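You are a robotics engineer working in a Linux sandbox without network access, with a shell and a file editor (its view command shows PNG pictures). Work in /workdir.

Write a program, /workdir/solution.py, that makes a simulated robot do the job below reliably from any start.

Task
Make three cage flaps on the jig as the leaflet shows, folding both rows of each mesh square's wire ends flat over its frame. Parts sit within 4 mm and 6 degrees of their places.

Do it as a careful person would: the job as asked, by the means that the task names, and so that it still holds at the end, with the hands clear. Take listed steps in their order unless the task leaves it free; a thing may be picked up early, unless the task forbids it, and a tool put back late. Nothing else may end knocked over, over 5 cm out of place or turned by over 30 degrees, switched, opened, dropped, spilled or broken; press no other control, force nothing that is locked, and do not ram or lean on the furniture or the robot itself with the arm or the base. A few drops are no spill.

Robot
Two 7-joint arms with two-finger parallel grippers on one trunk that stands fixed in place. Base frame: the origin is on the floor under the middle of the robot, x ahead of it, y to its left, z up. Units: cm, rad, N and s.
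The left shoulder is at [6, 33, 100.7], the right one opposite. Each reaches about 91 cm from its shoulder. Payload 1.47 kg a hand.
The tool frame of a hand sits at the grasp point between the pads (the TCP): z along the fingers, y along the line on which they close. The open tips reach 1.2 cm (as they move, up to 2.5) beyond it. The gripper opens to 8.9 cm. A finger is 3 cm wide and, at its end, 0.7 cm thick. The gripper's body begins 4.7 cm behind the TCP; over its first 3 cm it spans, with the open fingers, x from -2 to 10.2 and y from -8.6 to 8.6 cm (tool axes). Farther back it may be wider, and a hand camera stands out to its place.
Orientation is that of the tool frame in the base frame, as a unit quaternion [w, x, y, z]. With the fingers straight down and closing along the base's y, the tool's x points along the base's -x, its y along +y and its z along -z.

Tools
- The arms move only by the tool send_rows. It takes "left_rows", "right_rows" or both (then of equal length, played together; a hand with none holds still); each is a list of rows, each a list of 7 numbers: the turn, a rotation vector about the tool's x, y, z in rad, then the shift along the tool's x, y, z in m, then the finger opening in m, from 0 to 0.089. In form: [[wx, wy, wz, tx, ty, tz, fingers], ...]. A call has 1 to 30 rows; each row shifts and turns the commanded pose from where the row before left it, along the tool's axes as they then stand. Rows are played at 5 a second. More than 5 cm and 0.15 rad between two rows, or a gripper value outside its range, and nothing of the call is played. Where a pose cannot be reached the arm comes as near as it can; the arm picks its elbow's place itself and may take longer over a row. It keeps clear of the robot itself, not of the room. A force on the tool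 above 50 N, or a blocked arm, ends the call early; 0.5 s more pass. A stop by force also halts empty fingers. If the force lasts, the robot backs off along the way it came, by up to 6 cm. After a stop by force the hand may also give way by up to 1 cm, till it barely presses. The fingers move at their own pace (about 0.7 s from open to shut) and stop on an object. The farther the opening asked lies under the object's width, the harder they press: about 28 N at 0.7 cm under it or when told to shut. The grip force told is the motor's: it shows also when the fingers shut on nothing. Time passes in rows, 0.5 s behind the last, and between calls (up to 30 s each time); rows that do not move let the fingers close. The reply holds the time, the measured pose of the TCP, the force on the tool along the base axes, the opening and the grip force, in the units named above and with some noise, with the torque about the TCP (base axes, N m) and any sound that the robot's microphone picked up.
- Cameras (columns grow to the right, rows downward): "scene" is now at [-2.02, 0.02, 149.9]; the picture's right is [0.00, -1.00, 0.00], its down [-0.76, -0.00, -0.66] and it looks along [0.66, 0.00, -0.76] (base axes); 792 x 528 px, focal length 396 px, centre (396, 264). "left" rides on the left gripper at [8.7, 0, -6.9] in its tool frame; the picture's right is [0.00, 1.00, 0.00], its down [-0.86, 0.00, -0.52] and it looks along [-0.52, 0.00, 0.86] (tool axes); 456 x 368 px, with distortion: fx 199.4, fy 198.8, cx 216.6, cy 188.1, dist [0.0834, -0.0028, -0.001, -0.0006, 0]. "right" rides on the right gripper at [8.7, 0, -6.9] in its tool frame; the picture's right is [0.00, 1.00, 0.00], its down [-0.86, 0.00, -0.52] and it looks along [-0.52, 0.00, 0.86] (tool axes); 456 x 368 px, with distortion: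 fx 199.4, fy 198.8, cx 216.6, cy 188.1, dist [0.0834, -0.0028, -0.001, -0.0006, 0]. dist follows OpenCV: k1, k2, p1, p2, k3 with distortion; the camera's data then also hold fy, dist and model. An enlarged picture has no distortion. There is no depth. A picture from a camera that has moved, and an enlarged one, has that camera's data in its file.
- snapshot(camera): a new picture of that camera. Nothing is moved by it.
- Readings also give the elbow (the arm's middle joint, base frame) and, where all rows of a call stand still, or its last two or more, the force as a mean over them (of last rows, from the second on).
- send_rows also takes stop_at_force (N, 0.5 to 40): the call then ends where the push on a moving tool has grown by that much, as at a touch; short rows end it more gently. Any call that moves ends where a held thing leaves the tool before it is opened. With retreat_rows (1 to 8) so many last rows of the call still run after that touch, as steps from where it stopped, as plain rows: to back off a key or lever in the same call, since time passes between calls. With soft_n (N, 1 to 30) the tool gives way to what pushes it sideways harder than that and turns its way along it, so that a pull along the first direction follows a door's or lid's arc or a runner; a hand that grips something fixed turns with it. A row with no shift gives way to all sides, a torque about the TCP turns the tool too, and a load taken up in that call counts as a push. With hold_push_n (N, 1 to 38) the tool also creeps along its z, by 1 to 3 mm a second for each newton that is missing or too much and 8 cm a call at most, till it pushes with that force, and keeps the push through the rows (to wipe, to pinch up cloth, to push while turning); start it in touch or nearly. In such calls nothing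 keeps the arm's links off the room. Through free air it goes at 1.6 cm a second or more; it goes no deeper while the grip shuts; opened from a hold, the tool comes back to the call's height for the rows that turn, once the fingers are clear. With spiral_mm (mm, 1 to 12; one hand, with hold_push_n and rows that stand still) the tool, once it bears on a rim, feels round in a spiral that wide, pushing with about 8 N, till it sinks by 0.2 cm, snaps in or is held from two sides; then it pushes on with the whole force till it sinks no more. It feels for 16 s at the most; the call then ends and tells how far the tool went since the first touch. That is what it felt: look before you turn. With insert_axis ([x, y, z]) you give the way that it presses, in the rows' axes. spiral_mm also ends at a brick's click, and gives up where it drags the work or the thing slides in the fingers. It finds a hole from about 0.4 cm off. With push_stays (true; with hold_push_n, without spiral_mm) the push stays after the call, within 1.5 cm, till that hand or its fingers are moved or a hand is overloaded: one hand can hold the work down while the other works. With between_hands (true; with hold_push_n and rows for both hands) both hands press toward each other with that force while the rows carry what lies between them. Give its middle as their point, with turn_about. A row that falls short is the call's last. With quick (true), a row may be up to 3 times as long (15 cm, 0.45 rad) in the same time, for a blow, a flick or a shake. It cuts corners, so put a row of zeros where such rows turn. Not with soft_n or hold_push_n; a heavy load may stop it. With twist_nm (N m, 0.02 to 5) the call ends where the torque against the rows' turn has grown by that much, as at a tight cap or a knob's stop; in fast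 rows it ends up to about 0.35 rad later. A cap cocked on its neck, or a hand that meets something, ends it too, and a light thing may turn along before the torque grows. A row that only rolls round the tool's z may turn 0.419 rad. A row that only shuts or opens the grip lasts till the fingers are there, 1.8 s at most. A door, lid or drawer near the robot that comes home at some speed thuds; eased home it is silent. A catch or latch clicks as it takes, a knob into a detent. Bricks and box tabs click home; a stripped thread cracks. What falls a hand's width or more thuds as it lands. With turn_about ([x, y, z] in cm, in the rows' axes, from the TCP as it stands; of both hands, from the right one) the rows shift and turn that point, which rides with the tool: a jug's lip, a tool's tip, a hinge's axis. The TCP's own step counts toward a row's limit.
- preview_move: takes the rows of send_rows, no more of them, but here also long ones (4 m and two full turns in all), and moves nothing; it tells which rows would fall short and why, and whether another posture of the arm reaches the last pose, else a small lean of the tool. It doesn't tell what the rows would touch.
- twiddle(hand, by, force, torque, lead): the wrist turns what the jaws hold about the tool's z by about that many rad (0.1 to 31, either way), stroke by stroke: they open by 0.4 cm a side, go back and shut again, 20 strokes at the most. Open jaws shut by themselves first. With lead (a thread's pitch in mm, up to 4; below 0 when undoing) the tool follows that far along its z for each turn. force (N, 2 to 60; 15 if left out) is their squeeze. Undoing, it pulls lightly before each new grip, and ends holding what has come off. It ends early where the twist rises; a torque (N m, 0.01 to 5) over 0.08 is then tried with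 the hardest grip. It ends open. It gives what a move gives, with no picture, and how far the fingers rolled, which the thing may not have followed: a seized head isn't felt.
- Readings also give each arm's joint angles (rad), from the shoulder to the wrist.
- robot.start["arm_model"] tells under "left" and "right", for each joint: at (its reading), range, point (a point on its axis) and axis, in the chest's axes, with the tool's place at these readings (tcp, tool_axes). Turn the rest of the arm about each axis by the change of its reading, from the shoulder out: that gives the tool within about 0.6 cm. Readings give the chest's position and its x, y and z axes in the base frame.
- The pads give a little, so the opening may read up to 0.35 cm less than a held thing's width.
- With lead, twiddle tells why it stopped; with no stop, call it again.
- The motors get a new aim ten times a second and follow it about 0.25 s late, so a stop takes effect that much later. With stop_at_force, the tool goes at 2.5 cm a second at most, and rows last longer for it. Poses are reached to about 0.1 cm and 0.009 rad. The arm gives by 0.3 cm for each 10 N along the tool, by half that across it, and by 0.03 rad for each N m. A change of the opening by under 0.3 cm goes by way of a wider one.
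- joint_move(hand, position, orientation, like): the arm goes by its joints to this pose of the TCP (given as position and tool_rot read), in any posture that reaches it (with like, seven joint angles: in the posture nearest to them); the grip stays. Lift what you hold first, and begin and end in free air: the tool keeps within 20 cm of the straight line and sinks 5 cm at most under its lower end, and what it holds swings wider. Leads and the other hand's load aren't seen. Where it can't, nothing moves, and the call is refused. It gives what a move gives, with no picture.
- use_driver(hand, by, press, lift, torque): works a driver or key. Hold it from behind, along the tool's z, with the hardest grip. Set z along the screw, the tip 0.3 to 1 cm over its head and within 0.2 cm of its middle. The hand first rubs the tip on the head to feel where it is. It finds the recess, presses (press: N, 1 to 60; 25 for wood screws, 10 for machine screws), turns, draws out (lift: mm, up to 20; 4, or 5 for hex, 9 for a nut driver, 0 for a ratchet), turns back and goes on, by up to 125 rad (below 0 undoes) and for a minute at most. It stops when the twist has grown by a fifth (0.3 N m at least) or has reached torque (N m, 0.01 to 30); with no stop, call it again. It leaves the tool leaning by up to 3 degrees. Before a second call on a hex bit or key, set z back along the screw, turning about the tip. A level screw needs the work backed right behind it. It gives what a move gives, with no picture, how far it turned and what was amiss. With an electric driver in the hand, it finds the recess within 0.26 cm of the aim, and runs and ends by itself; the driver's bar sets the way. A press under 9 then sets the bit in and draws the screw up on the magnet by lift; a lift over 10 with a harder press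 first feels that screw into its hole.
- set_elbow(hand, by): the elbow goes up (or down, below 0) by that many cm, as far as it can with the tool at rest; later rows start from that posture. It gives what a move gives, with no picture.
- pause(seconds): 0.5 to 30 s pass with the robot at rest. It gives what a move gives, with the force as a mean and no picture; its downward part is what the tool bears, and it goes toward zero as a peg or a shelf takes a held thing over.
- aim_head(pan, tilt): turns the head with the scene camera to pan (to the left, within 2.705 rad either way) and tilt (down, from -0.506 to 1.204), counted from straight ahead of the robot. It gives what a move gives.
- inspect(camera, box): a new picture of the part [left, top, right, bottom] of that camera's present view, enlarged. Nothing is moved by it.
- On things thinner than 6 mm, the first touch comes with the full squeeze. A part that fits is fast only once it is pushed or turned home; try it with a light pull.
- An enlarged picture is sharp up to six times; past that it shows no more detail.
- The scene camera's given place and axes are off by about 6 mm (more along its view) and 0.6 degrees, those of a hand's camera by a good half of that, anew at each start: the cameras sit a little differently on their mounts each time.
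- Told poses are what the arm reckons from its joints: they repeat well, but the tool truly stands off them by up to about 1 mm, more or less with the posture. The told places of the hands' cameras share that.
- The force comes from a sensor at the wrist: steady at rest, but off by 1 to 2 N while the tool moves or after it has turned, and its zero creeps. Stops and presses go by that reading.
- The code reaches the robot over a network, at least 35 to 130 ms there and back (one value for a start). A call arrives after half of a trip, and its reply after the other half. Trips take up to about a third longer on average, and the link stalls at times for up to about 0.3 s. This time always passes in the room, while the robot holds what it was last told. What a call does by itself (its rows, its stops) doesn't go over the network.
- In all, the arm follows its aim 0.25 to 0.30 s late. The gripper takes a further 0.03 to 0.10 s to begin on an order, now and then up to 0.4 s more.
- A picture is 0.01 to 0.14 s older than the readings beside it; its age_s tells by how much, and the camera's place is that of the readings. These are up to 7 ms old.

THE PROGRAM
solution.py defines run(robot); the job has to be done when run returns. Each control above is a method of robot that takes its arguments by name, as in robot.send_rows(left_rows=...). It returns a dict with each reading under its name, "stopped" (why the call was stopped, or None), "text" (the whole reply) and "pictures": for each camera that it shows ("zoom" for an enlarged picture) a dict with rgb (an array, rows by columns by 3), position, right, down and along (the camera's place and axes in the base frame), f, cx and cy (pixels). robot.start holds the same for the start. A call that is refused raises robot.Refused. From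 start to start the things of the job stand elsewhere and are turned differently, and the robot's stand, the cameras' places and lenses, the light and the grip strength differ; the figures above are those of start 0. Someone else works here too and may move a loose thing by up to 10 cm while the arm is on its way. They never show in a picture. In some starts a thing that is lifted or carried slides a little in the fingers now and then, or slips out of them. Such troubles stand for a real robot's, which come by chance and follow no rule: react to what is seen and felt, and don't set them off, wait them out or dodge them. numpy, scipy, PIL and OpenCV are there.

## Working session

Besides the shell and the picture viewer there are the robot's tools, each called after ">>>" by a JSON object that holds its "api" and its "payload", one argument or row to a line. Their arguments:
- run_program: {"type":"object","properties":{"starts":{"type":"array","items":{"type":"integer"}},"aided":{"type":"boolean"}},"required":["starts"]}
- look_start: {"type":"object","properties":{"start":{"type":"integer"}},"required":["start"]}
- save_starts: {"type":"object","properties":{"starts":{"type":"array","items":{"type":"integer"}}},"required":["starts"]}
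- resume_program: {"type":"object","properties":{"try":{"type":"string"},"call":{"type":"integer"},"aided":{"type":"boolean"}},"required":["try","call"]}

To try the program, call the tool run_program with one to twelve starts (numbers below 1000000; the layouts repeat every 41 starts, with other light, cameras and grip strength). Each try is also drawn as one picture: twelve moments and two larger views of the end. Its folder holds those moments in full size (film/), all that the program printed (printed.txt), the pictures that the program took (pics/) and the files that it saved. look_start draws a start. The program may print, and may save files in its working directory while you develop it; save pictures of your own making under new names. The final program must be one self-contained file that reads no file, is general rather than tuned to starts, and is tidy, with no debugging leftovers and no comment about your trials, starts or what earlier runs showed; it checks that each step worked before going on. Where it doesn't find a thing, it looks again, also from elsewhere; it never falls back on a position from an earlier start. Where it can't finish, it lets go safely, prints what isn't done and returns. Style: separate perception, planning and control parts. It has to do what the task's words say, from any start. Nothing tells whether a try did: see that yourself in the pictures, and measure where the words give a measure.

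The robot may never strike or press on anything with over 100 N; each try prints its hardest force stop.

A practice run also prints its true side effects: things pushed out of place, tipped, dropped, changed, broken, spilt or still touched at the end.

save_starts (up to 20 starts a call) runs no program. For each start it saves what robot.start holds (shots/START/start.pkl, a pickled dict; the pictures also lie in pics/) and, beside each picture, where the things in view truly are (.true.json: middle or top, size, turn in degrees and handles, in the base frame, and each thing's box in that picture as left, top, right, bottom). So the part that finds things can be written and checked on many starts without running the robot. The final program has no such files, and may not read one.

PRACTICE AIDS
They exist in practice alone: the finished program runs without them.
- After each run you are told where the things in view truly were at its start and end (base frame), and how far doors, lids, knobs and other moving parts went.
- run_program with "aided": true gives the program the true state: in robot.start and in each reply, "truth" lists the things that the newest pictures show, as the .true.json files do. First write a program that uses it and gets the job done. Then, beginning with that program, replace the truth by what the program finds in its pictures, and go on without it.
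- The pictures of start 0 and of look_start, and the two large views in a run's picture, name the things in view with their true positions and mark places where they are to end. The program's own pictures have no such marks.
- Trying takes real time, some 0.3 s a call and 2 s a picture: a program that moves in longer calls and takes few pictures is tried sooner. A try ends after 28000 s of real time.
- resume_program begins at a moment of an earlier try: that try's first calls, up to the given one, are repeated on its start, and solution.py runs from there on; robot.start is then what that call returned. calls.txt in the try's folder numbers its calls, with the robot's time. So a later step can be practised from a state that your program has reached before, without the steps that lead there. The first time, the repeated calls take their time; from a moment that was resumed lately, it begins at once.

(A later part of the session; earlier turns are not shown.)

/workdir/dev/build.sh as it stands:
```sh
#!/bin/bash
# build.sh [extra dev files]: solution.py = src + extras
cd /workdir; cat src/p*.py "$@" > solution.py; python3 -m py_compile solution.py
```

View /workdir/runs/036_start91/film.png

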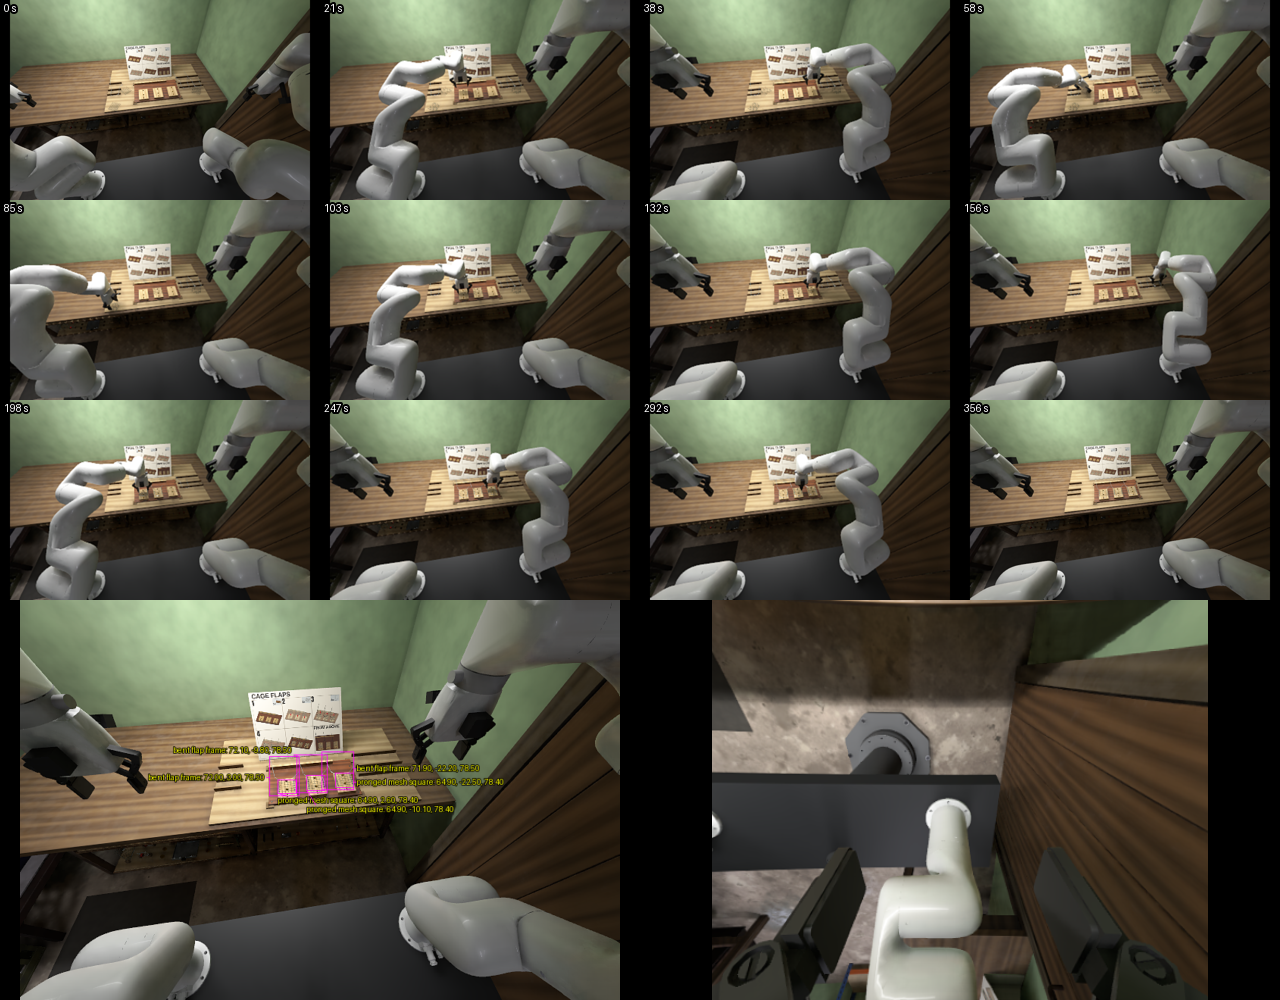

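```bash
cd /workdir && python3 - <<'E'
import cv2,numpy as np
ims=[cv2.resize(cv2.imread(f'/workdir/runs/002_start4/pics/{i:03d}_zoom.png'),(792,528)) for i in (1,2)]
cv2.imwrite('/tmp/m.png',np.hstack(ims))
E
```

```text
(no output)
```

View /tmp/m.png

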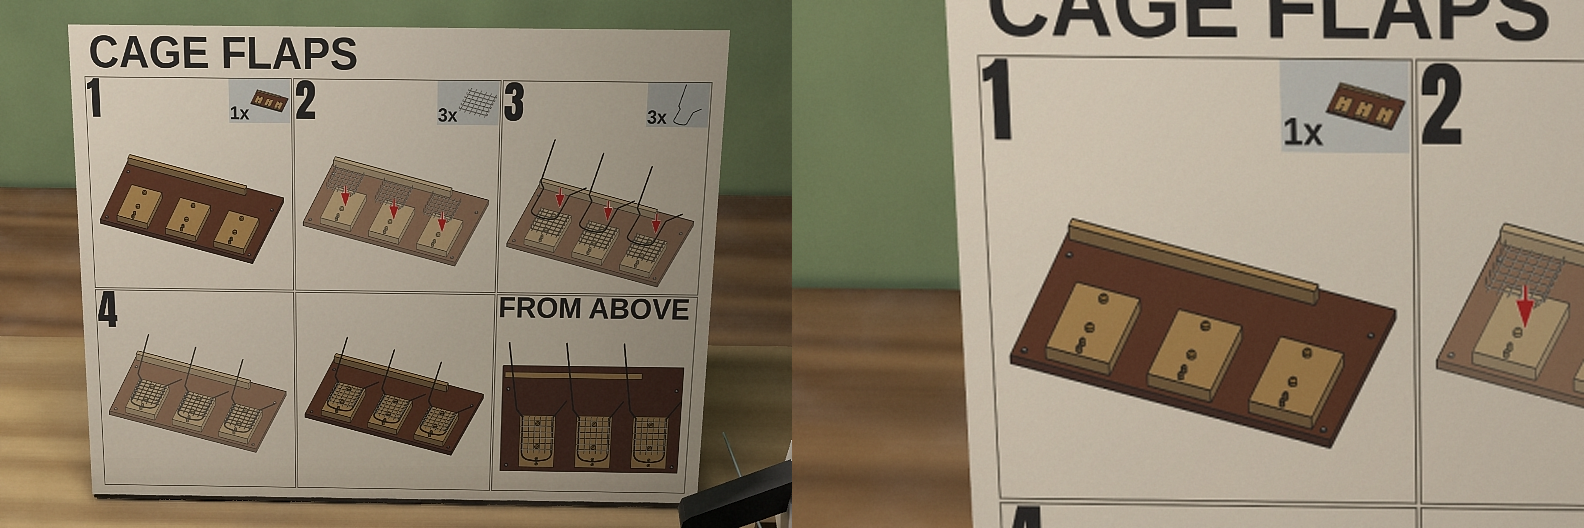

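```bash
cd /workdir && bash dev/build.sh && grep -n -i -E "open\(|pickle|truth|debug|start ?[0-9]|trial" solution.py; tail -12 solution.py; cp solution.py /tmp/final_a.py
```

```text
               and abs(off[2, 3]) < 0.2 and tilt_of(off) < 2.5 and abs(yaw_of(off)) < 5
               for off in (inv(station.place @ seat) @ part.place for seat in SEATS[part.kind]))


def run(robot):
    job = Job(robot)
    try:
        job.work()
    except GiveUp as reason:
        print("Not finished:", reason)
    job.withdraw()
    job.report()
```

>>> {"api": "run_program", "payload": {
  "starts": [28,29,30,31,32,33]
}}

```text
start 28: the program ran to its end; ended at 385 s after 301 calls; force stops 0; side effects: none; picture: runs/037_start28/film.png
truly, at the start (base frame, cm): pronged mesh square middle [57.7, 39.6, 75.4], turned -105.0 degrees; bent flap frame middle [79.1, 42.3, 77.3], turned -90.0 degrees; pronged mesh square middle [78.4, 33.7, 75.4], turned 92.0 degrees; bent flap frame middle [79.1, -20.7, 77.3], turned -90.0 degrees; pronged mesh square middle [60.8, -33.1, 75.4], turned 0.0 degrees; bent flap frame middle [79.1, -32.4, 77.3], turned -90.0 degrees; flap jig middle [68.5, 5.8, 77.1], turned -90.0 degrees
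truly, at the end (base frame, cm): pronged mesh square middle [64.9, 5.1, 78.4], turned -90.0 degrees; bent flap frame middle [72.0, 17.9, 78.5], turned -90.0 degrees; pronged mesh square middle [64.9, 17.6, 78.4], turned 90.0 degrees; bent flap frame middle [72.0, 5.4, 78.5], turned -90.0 degrees; pronged mesh square middle [65.0, -7.6, 78.4], turned 90.0 degrees; bent flap frame middle [72.1, -7.4, 78.5], turned -90.0 degrees
truly, parts that move: row of wire ends turns from -30 (shut) to 105 (open) degrees: 0 at the start, 0 to 0 on the way, 0 at the end; row of wire ends turns from -30 (shut) to 105 (open) degrees: -0 at the start, -0 to -0 on the way, 0 at the end; row of wire ends turns from -30 (shut) to 105 (open) degrees: 0 at the start, 0 to 0 on the way, 0 at the end; row of wire ends turns from -30 (shut) to 105 (open) degrees: -0 at the start, -0 to -0 on the way, -0 at the end; row of wire ends turns from -30 (shut) to 105 (open) degrees: -0 at the start, -0 to -0 on the way, -0 at the end; row of wire ends turns from -30 (shut) to 105 (open) degrees: 0 at the start, 0 to 0 on the way, -0 at the end; row of wire ends turns from -30 (shut) to 105 (open) degrees: -0 at the start, -0 to -0 on the way, -0 at the end; row of wire ends turns from -30 (shut) to 105 (open) degrees: 0 at the start, 0 to 0 on the way, 0 at the end
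The middle flap: done
The left flap: done
The right flap: done

start 29: the program ran to its end; ended at 386 s after 300 calls; force stops 0; side effects: none; picture: runs/037_start29/film.png
truly, at the start (base frame, cm): pronged mesh square middle [57.5, 22.9, 75.4], turned 6.0 degrees; bent flap frame middle [79.1, 32.3, 77.3], turned -90.0 degrees; pronged mesh square middle [62.9, 35.4, 75.4], turned -46.0 degrees; bent flap frame middle [79.1, -30.7, 77.3], turned -90.0 degrees; pronged mesh square middle [64.5, -34.1, 75.4], turned -174.0 degrees; bent flap frame middle [79.1, -42.4, 77.3], turned -90.0 degrees
truly, at the end (base frame, cm): pronged mesh square middle [64.9, 7.6, 78.4], turned 90.0 degrees; bent flap frame middle [72.0, 7.9, 78.5], turned -90.0 degrees; pronged mesh square middle [64.9, -5.1, 78.4], turned -90.0 degrees; bent flap frame middle [71.9, -17.3, 78.5], turned -90.0 degrees; pronged mesh square middle [64.9, -17.6, 78.4], turned -90.0 degrees; bent flap frame middle [72.0, -4.8, 78.5], turned -90.0 degrees
truly, parts that move: row of wire ends turns from -30 (shut) to 105 (open) degrees: 0 at the start, 0 to 0 on the way, -0 at the end; row of wire ends turns from -30 (shut) to 105 (open) degrees: 0 at the start, 0 to 0 on the way, 0 at the end; row of wire ends turns from -30 (shut) to 105 (open) degrees: -0 at the start, -0 to -0 on the way, -0 at the end; row of wire ends turns from -30 (shut) to 105 (open) degrees: -0 at the start, -0 to -0 on the way, -0 at the end; row of wire ends turns from -30 (shut) to 105 (open) degrees: -0 at the start, -0 to -0 on the way, 0 at the end; row of wire ends turns from -30 (shut) to 105 (open) degrees: 0 at the start, 0 to 0 on the way, 0 at the end; row of wire ends turns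 from -30 (shut) to 105 (open) degrees: 0 at the start, 0 to 0 on the way, -0 at the end; row of wire ends turns from -30 (shut) to 105 (open) degrees: -0 at the start, -0 to -0 on the way, -0 at the end
The middle flap: done
The left flap: done
The right flap: done

start 30: the program ran to its end; ended at 375 s after 298 calls; force stops 0; side effects: none; picture: runs/037_start30/film.png
truly, at the start (base frame, cm): pronged mesh square middle [63.5, 31.1, 75.4], turned 156.0 degrees; bent flap frame middle [79.1, 27.3, 77.3], turned -90.0 degrees; pronged mesh square middle [76.2, 17.3, 75.4], turned 117.0 degrees; bent flap frame middle [79.1, -35.7, 77.3], turned -90.0 degrees; pronged mesh square middle [61.4, -47.7, 75.4], turned -127.0 degrees; bent flap frame middle [79.1, -47.4, 77.3], turned -90.0 degrees
truly, at the end (base frame, cm): pronged mesh square middle [65.0, 2.6, 78.4], turned 90.0 degrees; bent flap frame middle [72.1, 3.0, 78.5], turned -89.0 degrees; pronged mesh square middle [64.9, -10.1, 78.4], turned 90.0 degrees; bent flap frame middle [72.0, -22.3, 78.5], turned -90.0 degrees; pronged mesh square middle [64.9, -22.6, 78.4], turned -90.0 degrees; bent flap frame middle [72.0, -9.9, 78.5], turned -90.0 degrees
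truly, parts that move: row of wire ends turns from -30 (shut) to 105 (open) degrees: 0 at the start, 0 to 0 on the way, 0 at the end; row of wire ends turns from -30 (shut) to 105 (open) degrees: 0 at the start, 0 to 0 on the way, 0 at the end; row of wire ends turns from -30 (shut) to 105 (open) degrees: -0 at the start, -0 to -0 on the way, -0 at the end; row of wire ends turns from -30 (shut) to 105 (open) degrees: 0 at the start, 0 to 0 on the way, -0 at the end; row of wire ends turns from -30 (shut) to 105 (open) degrees: -0 at the start, -0 to -0 on the way, -0 at the end; row of wire ends turns from -30 (shut) to 105 (open) degrees: 0 at the start, 0 to 0 on the way, 0 at the end; row of wire ends turns from -30 (shut) to 105 (open) degrees: 0 at the start, 0 to 0 on the way, 0 at the end; row of wire ends turns from -30 (shut) to 105 (open) degrees: 0 at the start, 0 to 0 on the way, 0 at the end
The middle flap: done
The left flap: done
The right flap: done

start 31: the program ran to its end; ended at 364 s after 297 calls; force stops 0; side effects: none; picture: runs/037_start31/film.png
truly, at the start (base frame, cm): pronged mesh square middle [58.0, 31.4, 75.4], turned -34.0 degrees; bent flap frame middle [79.1, 32.3, 77.3], turned -90.0 degrees; pronged mesh square middle [75.5, 23.7, 75.4], turned -70.0 degrees; bent flap frame middle [79.1, -30.7, 77.3], turned -90.0 degrees; pronged mesh square middle [56.7, -43.4, 75.4], turned -44.0 degrees; bent flap frame middle [79.1, -42.4, 77.3], turned -90.0 degrees; flap jig middle [68.5, -4.2, 77.1], turned -90.0 degrees; cage flap job board middle [78.5, -5.0, 75.6], turned -90.0 degrees
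truly, at the end (base frame, cm): pronged mesh square middle [64.9, 7.6, 78.4], turned -90.0 degrees; bent flap frame middle [72.0, 7.9, 78.5], turned -90.0 degrees; pronged mesh square middle [65.0, -5.1, 78.4], turned -90.0 degrees; bent flap frame middle [72.1, -4.8, 78.5], turned -90.0 degrees; pronged mesh square middle [64.9, -17.6, 78.4], turned -90.0 degrees; bent flap frame middle [72.0, -17.4, 78.5], turned -90.0 degrees
truly, parts that move: row of wire ends turns from -30 (shut) to 105 (open) degrees: -0 at the start, -0 to -0 on the way, -0 at the end; row of wire ends turns from -30 (shut) to 105 (open) degrees: 0 at the start, 0 to 0 on the way, 0 at the end; row of wire ends turns from -30 (shut) to 105 (open) degrees: -0 at the start, -0 to -0 on the way, -0 at the end; row of wire ends turns from -30 (shut) to 105 (open) degrees: 0 at the start, 0 to 0 on the way, 0 at the end; row of wire ends turns from -30 (shut) to 105 (open) degrees: -0 at the start, -0 to -0 on the way, -0 at the end; row of wire ends turns from -30 (shut) to 105 (open) degrees: -0 at the start, -0 to -0 on the way, -0 at the end; row of wire ends turns from -30 (shut) to 105 (open) degrees: 0 at the start, 0 to 0 on the way, 0 at the end; row of wire ends turns from -30 (shut) to 105 (open) degrees: 0 at the start, 0 to 0 on the way, 0 at the end
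The middle flap: done
The left flap: done
The right flap: done

start 32: the program ran to its end; ended at 364 s after 298 calls; force stops 0; side effects: none; picture: runs/037_start32/film.png
truly, at the start (base frame, cm): pronged mesh square middle [63.0, 37.4, 75.4], turned 125.0 degrees; bent flap frame middle [79.1, 37.3, 77.3], turned -90.0 degrees; pronged mesh square middle [70.0, 27.0, 75.4], turned -90.0 degrees; bent flap frame middle [79.1, -25.7, 77.3], turned -90.0 degrees; pronged mesh square middle [55.8, -26.8, 75.4], turned 41.0 degrees; bent flap frame middle [79.1, -37.4, 77.3], turned -90.0 degrees; flap jig middle [68.5, 0.7, 77.1], turned -90.0 degrees
truly, at the end (base frame, cm): pronged mesh square middle [65.0, 0.1, 78.4], turned 90.0 degrees; bent flap frame middle [72.0, 13.0, 78.5], turned -89.0 degrees; pronged mesh square middle [64.9, 12.5, 78.4], turned -90.0 degrees; bent flap frame middle [72.0, 0.4, 78.5], turned -90.0 degrees; pronged mesh square middle [64.9, -12.5, 78.4], turned 90.0 degrees; bent flap frame middle [72.0, -12.3, 78.5], turned -90.0 degrees
truly, parts that move: row of wire ends turns from -30 (shut) to 105 (open) degrees: -0 at the start, -0 to -0 on the way, 0 at the end; row of wire ends turns from -30 (shut) to 105 (open) degrees: -0 at the start, -0 to -0 on the way, -0 at the end; row of wire ends turns from -30 (shut) to 105 (open) degrees: 0 at the start, 0 to 0 on the way, 0 at the end; row of wire ends turns from -30 (shut) to 105 (open) degrees: -0 at the start, -0 to -0 on the way, 0 at the end; row of wire ends turns from -30 (shut) to 105 (open) degrees: 0 at the start, 0 to 0 on the way, -0 at the end; row of wire ends turns from -30 (shut) to 105 (open) degrees: 0 at the start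, 0 to 0 on the way, 0 at the end; row of wire ends turns from -30 (shut) to 105 (open) degrees: -0 at the start, -0 to -0 on the way, -0 at the end; row of wire ends turns from -30 (shut) to 105 (open) degrees: 0 at the start, 0 to 0 on the way, 0 at the end
The middle flap: done
The left flap: done
The right flap: done

start 33: the program ran to its end; ended at 356 s after 296 calls; force stops 0; side effects: none; picture: runs/037_start33/film.png
truly, at the start (base frame, cm): pronged mesh square middle [62.8, 28.7, 75.4], turned -73.0 degrees; bent flap frame middle [79.1, 27.3, 77.3], turned -90.0 degrees; pronged mesh square middle [56.9, 17.8, 75.4], turned 81.0 degrees; bent flap frame middle [79.1, -35.7, 77.3], turned -90.0 degrees; pronged mesh square middle [58.3, -35.2, 75.4], turned -15.0 degrees; bent flap frame middle [79.1, -47.4, 77.3], turned -90.0 degrees; flap jig middle [68.5, -9.3, 77.1], turned -90.0 degrees
truly, at the end (base frame, cm): pronged mesh square middle [64.9, 2.6, 78.4], turned -90.0 degrees; bent flap frame middle [72.0, 2.9, 78.5], turned -90.0 degrees; pronged mesh square middle [65.0, -10.1, 78.4], turned 90.0 degrees; bent flap frame middle [72.0, -22.3, 78.5], turned -90.0 degrees; pronged mesh square middle [64.9, -22.6, 78.4], turned -90.0 degrees; bent flap frame middle [72.1, -9.8, 78.5], turned -90.0 degrees
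truly, parts that move: row of wire ends turns from -30 (shut) to 105 (open) degrees: 0 at the start, 0 to 0 on the way, -0 at the end; row of wire ends turns from -30 (shut) to 105 (open) degrees: -0 at the start, -0 to -0 on the way, -0 at the end; row of wire ends turns from -30 (shut) to 105 (open) degrees: 0 at the start, 0 to 0 on the way, 0 at the end; row of wire ends turns from -30 (shut) to 105 (open) degrees: 0 at the start, 0 to 0 on the way, 0 at the end; row of wire ends turns from -30 (shut) to 105 (open) degrees: -0 at the start, -0 to -0 on the way, -0 at the end; row of wire ends turns from -30 (shut) to 105 (open) degrees: -0 at the start, -0 to -0 on the way, 0 at the end; row of wire ends turns from -30 (shut) to 105 (open) degrees: 0 at the start, 0 to 0 on the way, -0 at the end; row of wire ends turns from -30 (shut) to 105 (open) degrees: 0 at the start, 0 to 0 on the way, 0 at the end
The middle flap: done
The left flap: done
The right flap: done
```

>>> {"api": "run_program", "payload": {
  "starts": [34,35,36,37,38,39,40]
}}

```text
start 34: the program ran to its end; ended at 357 s after 296 calls; force stops 0; side effects: none; picture: runs/038_start34/film.png
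truly, at the start (base frame, cm): pronged mesh square middle [59.5, 37.6, 75.4], turned 28.0 degrees; bent flap frame middle [79.1, 42.3, 77.3], turned -90.0 degrees; pronged mesh square middle [71.5, 33.0, 75.4], turned 86.0 degrees; bent flap frame middle [79.1, -20.7, 77.3], turned -90.0 degrees; pronged mesh square middle [56.8, -31.3, 75.4], turned 122.0 degrees; bent flap frame middle [79.1, -32.4, 77.3], turned -90.0 degrees; flap jig middle [68.5, 5.7, 77.1], turned -90.0 degrees
truly, at the end (base frame, cm): pronged mesh square middle [65.0, 5.1, 78.4], turned 90.0 degrees; bent flap frame middle [72.0, 17.7, 78.5], turned -90.0 degrees; pronged mesh square middle [64.9, 17.5, 78.4], turned 90.0 degrees; bent flap frame middle [71.9, 5.4, 78.5], turned -90.0 degrees; pronged mesh square middle [64.9, -7.6, 78.4], turned 90.0 degrees; bent flap frame middle [72.1, -7.3, 78.5], turned -90.0 degrees
truly, parts that move: row of wire ends turns from -30 (shut) to 105 (open) degrees: 0 at the start, 0 to 0 on the way, -0 at the end; row of wire ends turns from -30 (shut) to 105 (open) degrees: -0 at the start, -0 to -0 on the way, -0 at the end; row of wire ends turns from -30 (shut) to 105 (open) degrees: 0 at the start, 0 to 0 on the way, 0 at the end; row of wire ends turns from -30 (shut) to 105 (open) degrees: -0 at the start, -0 to -0 on the way, -0 at the end; row of wire ends turns from -30 (shut) to 105 (open) degrees: 0 at the start, 0 to 0 on the way, -0 at the end; row of wire ends turns from -30 (shut) to 105 (open) degrees: -0 at the start, -0 to -0 on the way, -0 at the end; row of wire ends turns from -30 (shut) to 105 (open) degrees: 0 at the start, 0 to 0 on the way, 0 at the end; row of wire ends turns from -30 (shut) to 105 (open) degrees: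 -0 at the start, -0 to -0 on the way, -0 at the end
The middle flap: done
The left flap: done
The right flap: done

start 35: the program ran to its end; ended at 379 s after 294 calls; force stops 0; side effects: none; picture: runs/038_start35/film.png
truly, at the start (base frame, cm): pronged mesh square middle [55.1, 33.5, 75.4], turned 89.0 degrees; bent flap frame middle [79.1, 37.3, 77.3], turned -90.0 degrees; pronged mesh square middle [75.6, 27.1, 75.4], turned -83.0 degrees; bent flap frame middle [79.1, -25.7, 77.3], turned -90.0 degrees; pronged mesh square middle [54.2, -29.6, 75.4], turned 88.0 degrees; bent flap frame middle [79.1, -37.4, 77.3], turned -90.0 degrees; flap jig middle [68.5, 0.7, 77.1], turned -90.0 degrees
truly, at the end (base frame, cm): pronged mesh square middle [64.9, 12.6, 78.4], turned 90.0 degrees; bent flap frame middle [72.0, 12.9, 78.5], turned -90.0 degrees; pronged mesh square middle [65.0, 0.1, 78.4], turned -90.0 degrees; bent flap frame middle [72.1, -12.3, 78.5], turned -90.0 degrees; pronged mesh square middle [64.9, -12.6, 78.4], turned 90.0 degrees; bent flap frame middle [72.1, 0.4, 78.5], turned -90.0 degrees
truly, parts that move: row of wire ends turns from -30 (shut) to 105 (open) degrees: -0 at the start, -0 to -0 on the way, 0 at the end; row of wire ends turns from -30 (shut) to 105 (open) degrees: -0 at the start, -0 to -0 on the way, -0 at the end; row of wire ends turns from -30 (shut) to 105 (open) degrees: 0 at the start, 0 to 0 on the way, 0 at the end; row of wire ends turns from -30 (shut) to 105 (open) degrees: -0 at the start, -0 to -0 on the way, -0 at the end; row of wire ends turns from -30 (shut) to 105 (open) degrees: 0 at the start, 0 to 0 on the way, 0 at the end; row of wire ends turns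 from -30 (shut) to 105 (open) degrees: 0 at the start, 0 to 0 on the way, 0 at the end; row of wire ends turns from -30 (shut) to 105 (open) degrees: 0 at the start, 0 to 0 on the way, 0 at the end; row of wire ends turns from -30 (shut) to 105 (open) degrees: 0 at the start, 0 to 0 on the way, 0 at the end
The middle flap: done
The left flap: done
The right flap: done

start 36: the program ran to its end; ended at 394 s after 305 calls; force stops 0; side effects: none; picture: runs/038_start36/film.png
truly, at the start (base frame, cm): pronged mesh square middle [54.5, 27.8, 75.4], turned 2.0 degrees; bent flap frame middle [79.1, 37.3, 77.3], turned -90.0 degrees; pronged mesh square middle [64.9, 27.8, 75.4], turned -127.0 degrees; bent flap frame middle [79.1, -25.7, 77.3], turned -90.0 degrees; pronged mesh square middle [59.0, -29.0, 75.4], turned -90.0 degrees; bent flap frame middle [79.1, -37.4, 77.3], turned -90.0 degrees; flap jig middle [68.5, 0.7, 77.1], turned -90.0 degrees
truly, at the end (base frame, cm): pronged mesh square middle [64.9, 12.6, 78.4], turned 90.0 degrees; bent flap frame middle [72.0, 13.0, 78.5], turned -90.0 degrees; pronged mesh square middle [65.0, 0.1, 78.4], turned -90.0 degrees; bent flap frame middle [72.0, -12.3, 78.5], turned -90.0 degrees; pronged mesh square middle [64.9, -12.6, 78.4], turned -90.0 degrees; bent flap frame middle [72.0, 0.5, 78.5], turned -89.0 degrees
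truly, parts that move: row of wire ends turns from -30 (shut) to 105 (open) degrees: 0 at the start, 0 to 0 on the way, 0 at the end; row of wire ends turns from -30 (shut) to 105 (open) degrees: -0 at the start, -0 to -0 on the way, 0 at the end; row of wire ends turns from -30 (shut) to 105 (open) degrees: 0 at the start, 0 to 0 on the way, 0 at the end; row of wire ends turns from -30 (shut) to 105 (open) degrees: -0 at the start, -0 to -0 on the way, -0 at the end; row of wire ends turns from -30 (shut) to 105 (open) degrees: 0 at the start, 0 to 0 on the way, -0 at the end; row of wire ends turns from -30 (shut) to 105 (open) degrees: -0 at the start, -0 to -0 on the way, -0 at the end; row of wire ends turns from -30 (shut) to 105 (open) degrees: -0 at the start, -0 to -0 on the way, 0 at the end; row of wire ends turns from -30 (shut) to 105 (open) degrees: 0 at the start, 0 to 0 on the way, 0 at the end
Trying again: stopped in row 9 (left hand): the held thing left the tool; the commanded pose is now the measured one
The middle flap: done
The left flap: done
The right flap: done

start 37: the program ran to its end; ended at 393 s after 319 calls; force stops 0; side effects: none; picture: runs/038_start37/film.png
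truly, at the start (base frame, cm): pronged mesh square middle [62.4, 43.0, 75.4], turned 58.0 degrees; bent flap frame middle [79.1, 42.3, 77.3], turned -90.0 degrees; pronged mesh square middle [70.0, 32.0, 75.4], turned -90.0 degrees; bent flap frame middle [79.1, -20.7, 77.3], turned -90.0 degrees; pronged mesh square middle [61.6, -22.3, 75.4], turned 87.0 degrees; bent flap frame middle [79.1, -32.4, 77.3], turned -90.0 degrees; flap jig middle [68.5, 5.7, 77.1], turned -90.0 degrees
truly, at the end (base frame, cm): pronged mesh square middle [65.0, 5.0, 78.4], turned 90.0 degrees; bent flap frame middle [71.9, 17.9, 78.5], turned -90.0 degrees; pronged mesh square middle [64.9, 17.5, 78.4], turned -90.0 degrees; bent flap frame middle [72.0, 5.4, 78.5], turned -89.0 degrees; pronged mesh square middle [65.0, -7.6, 78.4], turned 90.0 degrees; bent flap frame middle [72.1, -7.2, 78.5], turned -90.0 degrees
truly, parts that move: row of wire ends turns from -30 (shut) to 105 (open) degrees: -0 at the start, -0 to -0 on the way, 0 at the end; row of wire ends turns from -30 (shut) to 105 (open) degrees: -0 at the start, -0 to -0 on the way, -0 at the end; row of wire ends turns from -30 (shut) to 105 (open) degrees: -0 at the start, -0 to -0 on the way, -0 at the end; row of wire ends turns from -30 (shut) to 105 (open) degrees: 0 at the start, 0 to 0 on the way, 0 at the end; row of wire ends turns from -30 (shut) to 105 (open) degrees: 0 at the start, 0 to 0 on the way, 0 at the end; row of wire ends turns from -30 (shut) to 105 (open) degrees: -0 at the start, -0 to -0 on the way, -0 at the end; row of wire ends turns from -30 (shut) to 105 (open) degrees: 0 at the start, 0 to 0 on the way, 0 at the end; row of wire ends turns from -30 (shut) to 105 (open) degrees: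 -0 at the start, -0 to -0 on the way, -0 at the end
Trying again: stopped in row 9 (left hand): the held thing left the tool; the commanded pose is now the measured one
The middle flap: done
The left flap: done
The right flap: done

start 38: the program ran to its end; ended at 371 s after 298 calls; force stops 0; side effects: none; picture: runs/038_start38/film.png
truly, at the start (base frame, cm): pronged mesh square middle [60.6, 35.2, 75.4], turned -138.0 degrees; bent flap frame middle [79.1, 32.3, 77.3], turned -90.0 degrees; pronged mesh square middle [77.5, 23.9, 75.4], turned -132.0 degrees; bent flap frame middle [79.1, -30.7, 77.3], turned -90.0 degrees; pronged mesh square middle [55.7, -38.7, 75.4], turned 180.0 degrees; bent flap frame middle [79.1, -42.4, 77.3], turned -90.0 degrees
truly, at the end (base frame, cm): pronged mesh square middle [64.9, 7.6, 78.4], turned -90.0 degrees; bent flap frame middle [72.0, 7.9, 78.5], turned -90.0 degrees; pronged mesh square middle [64.9, -5.1, 78.4], turned -90.0 degrees; bent flap frame middle [72.0, -4.8, 78.5], turned -90.0 degrees; pronged mesh square middle [65.1, -17.6, 78.4], turned 90.0 degrees; bent flap frame middle [72.1, -17.3, 78.5], turned -90.0 degrees
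truly, parts that move: row of wire ends turns from -30 (shut) to 105 (open) degrees: -0 at the start, -0 to -0 on the way, 0 at the end; row of wire ends turns from -30 (shut) to 105 (open) degrees: 0 at the start, 0 to 0 on the way, 0 at the end; row of wire ends turns from -30 (shut) to 105 (open) degrees: -0 at the start, -0 to -0 on the way, -0 at the end; row of wire ends turns from -30 (shut) to 105 (open) degrees: 0 at the start, 0 to 0 on the way, 0 at the end; row of wire ends turns from -30 (shut) to 105 (open) degrees: -0 at the start, -0 to -0 on the way, -0 at the end; row of wire ends turns from -30 (shut) to 105 (open) degrees: -0 at the start, -0 to -0 on the way, -0 at the end; row of wire ends turns from -30 (shut) to 105 (open) degrees: 0 at the start, 0 to 0 on the way, 0 at the end; row of wire ends turns from -30 (shut) to 105 (open) degrees: -0 at the start, -0 to -0 on the way, -0 at the end
The middle flap: done
The left flap: done
The right flap: done

start 39: the program ran to its end; ended at 350 s after 300 calls; force stops 0; side effects: none; picture: runs/038_start39/film.png
truly, at the start (base frame, cm): pronged mesh square middle [54.7, 30.7, 75.4], turned -1.0 degrees; bent flap frame middle [79.1, 32.3, 77.3], turned -90.0 degrees; pronged mesh square middle [70.0, 22.0, 75.4], turned -90.0 degrees; bent flap frame middle [79.1, -30.7, 77.3], turned -90.0 degrees; pronged mesh square middle [62.7, -41.8, 75.4], turned 142.0 degrees; bent flap frame middle [79.1, -42.4, 77.3], turned -90.0 degrees; flap jig middle [68.5, -4.3, 77.1], turned -90.0 degrees
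truly, at the end (base frame, cm): pronged mesh square middle [64.9, -5.1, 78.4], turned 90.0 degrees; bent flap frame middle [72.0, 8.0, 78.5], turned -89.0 degrees; pronged mesh square middle [65.0, 7.6, 78.4], turned -90.0 degrees; bent flap frame middle [72.1, -4.9, 78.5], turned -90.0 degrees; pronged mesh square middle [64.9, -17.5, 78.4], turned 90.0 degrees; bent flap frame middle [72.0, -17.2, 78.5], turned -90.0 degrees
truly, parts that move: row of wire ends turns from -30 (shut) to 105 (open) degrees: -0 at the start, -0 to 1.4 on the way, 0 at the end; row of wire ends turns from -30 (shut) to 105 (open) degrees: 0 at the start, 0 to 0 on the way, 0 at the end; row of wire ends turns from -30 (shut) to 105 (open) degrees: -0 at the start, -0 to -0 on the way, -0 at the end; row of wire ends turns from -30 (shut) to 105 (open) degrees: -0 at the start, -0 to -0 on the way, 0 at the end; row of wire ends turns from -30 (shut) to 105 (open) degrees: -0 at the start, -0 to -0 on the way, 0 at the end; row of wire ends turns from -30 (shut) to 105 (open) degrees: 0 at the start, 0 to 0 on the way, 0 at the end; row of wire ends turns from -30 (shut) to 105 (open) degrees: 0 at the start, 0 to 0 on the way, 0 at the end; row of wire ends turns from -30 (shut) to 105 (open) degrees: 0 at the start, 0 to 0 on the way, 0 at the end
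The middle flap: done
The left flap: done
The right flap: done

start 40: the program ran to its end; ended at 367 s after 300 calls; force stops 0; side effects: none; picture: runs/038_start40/film.png
truly, at the start (base frame, cm): pronged mesh square middle [57.1, 28.8, 75.4], turned -4.0 degrees; bent flap frame middle [79.1, 37.3, 77.3], turned -90.0 degrees; pronged mesh square middle [77.7, 26.9, 75.4], turned 116.0 degrees; bent flap frame middle [79.1, -25.7, 77.3], turned -90.0 degrees; pronged mesh square middle [61.0, -27.5, 75.4], turned 14.0 degrees; bent flap frame middle [79.1, -37.4, 77.3], turned -90.0 degrees; flap jig middle [68.5, 0.7, 77.1], turned -90.0 degrees; cage flap job board middle [78.5, 0.0, 75.6], turned -90.0 degrees
truly, at the end (base frame, cm): pronged mesh square middle [64.9, 12.6, 78.4], turned 90.0 degrees; bent flap frame middle [72.0, 12.9, 78.5], turned -90.0 degrees; pronged mesh square middle [64.9, -0.1, 78.4], turned 90.0 degrees; bent flap frame middle [71.9, 0.2, 78.5], turned -90.0 degrees; pronged mesh square middle [64.9, -12.5, 78.4], turned 90.0 degrees; bent flap frame middle [72.0, -12.1, 78.5], turned -89.0 degrees
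truly, parts that move: row of wire ends turns from -30 (shut) to 105 (open) degrees: 0 at the start, 0 to 0 on the way, 0 at the end; row of wire ends turns from -30 (shut) to 105 (open) degrees: 0 at the start, 0 to 0 on the way, 0 at the end; row of wire ends turns from -30 (shut) to 105 (open) degrees: -0 at the start, -0 to -0 on the way, -0 at the end; row of wire ends turns from -30 (shut) to 105 (open) degrees: 0 at the start, 0 to 0 on the way, -0 at the end; row of wire ends turns from -30 (shut) to 105 (open) degrees: 0 at the start, 0 to 0 on the way, -0 at the end; row of wire ends turns from -30 (shut) to 105 (open) degrees: -0 at the start, -0 to -0 on the way, 0 at the end; row of wire ends turns from -30 (shut) to 105 (open) degrees: -0 at the start, -0 to -0 on the way, -0 at the end; row of wire ends turns from -30 (shut) to 105 (open) degrees: -0 at the start, -0 to -0 on the way, -0 at the end
The middle flap: done
The left flap: done
The right flap: done
```

```bash
cd /workdir && cmp solution.py /tmp/final_a.py && echo same; wc -l solution.py; ls runs | tail -15; ls runs/038_start36; ls runs/038_start36/pics | tail -20; cat runs/038_start36/printed.txt; cat runs/038_start37/printed.txt
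```

```text
same
1464 solution.py
036_start97
036_start98
037_start28
037_start29
037_start30
037_start31
037_start32
037_start33
038_start34
038_start35
038_start36
038_start37
038_start38
038_start39
038_start40
calls.txt
film
film.png
pics
printed.txt
solution.py
258_zoom.json
258_zoom.png
273_zoom.json
273_zoom.png
279_zoom.json
279_zoom.png
288_zoom.json
288_zoom.png
302_zoom.json
302_zoom.png
307_zoom.json
307_zoom.png
317_zoom.json
317_zoom.png
331_zoom.json
331_zoom.png
336_zoom.json
336_zoom.png
343_zoom.json
343_zoom.png
Trying again: stopped in row 9 (left hand): the held thing left the tool; the commanded pose is now the measured one
The middle flap: done
The left flap: done
The right flap: done
Trying again: stopped in row 9 (left hand): the held thing left the tool; the commanded pose is now the measured one
The middle flap: done
The left flap: done
The right flap: done
```

```bash
cd /workdir && for s in 36 37; do echo == $s; grep -n -i "left the tool" runs/038_start$s/calls.txt | cut -c1-400; wc -l runs/038_start$s/calls.txt; done; head -5 runs/038_start36/calls.txt | cut -c1-300
```

```text
== 36
305 runs/038_start36/calls.txt
== 37
319 runs/038_start37/calls.txt
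1 1.1 s pause
2 1.2 s snapshot
3 2.4 s pause
4 2.5 s snapshot
5 6.0 s joint_move
```

```bash
cd /workdir && cat runs/038_start36/calls.txt | head -130 | paste - - - - | column -t -s $'\t'; ls runs/038_start36/pics | grep png | tr '\n' ' '
```

```text
000_left.png 000_right.png 000_scene.png 002_left.png 004_right.png 008_scene.png 009_zoom.png 010_zoom.png 015_zoom.png 021_zoom.png 030_zoom.png 036_zoom.png 039_scene.png 040_zoom.png 041_zoom.png 042_zoom.png 043_zoom.png 048_zoom.png 052_zoom.png 059_zoom.png 066_zoom.png 071_zoom.png 074_zoom.png 082_zoom.png 086_zoom.png 089_zoom.png 097_zoom.png 103_zoom.png 106_zoom.png 113_zoom.png 117_zoom.png 120_zoom.png 127_zoom.png 134_zoom.png 137_zoom.png 144_zoom.png 148_zoom.png 151_zoom.png 158_zoom.png 164_zoom.png 167_zoom.png 174_zoom.png 179_zoom.png 182_zoom.png 187_zoom.png 194_zoom.png 197_zoom.png 204_zoom.png 208_zoom.png 212_zoom.png 217_zoom.png 224_zoom.png 227_zoom.png 233_zoom.png 238_zoom.png 241_zoom.png 246_zoom.png 250_zoom.png 258_zoom.png 273_zoom.png 279_zoom.png 288_zoom.png 302_zoom.png 307_zoom.png 317_zoom.png 331_zoom.png 336_zoom.png 343_zoom.png bash: column: command not found
```

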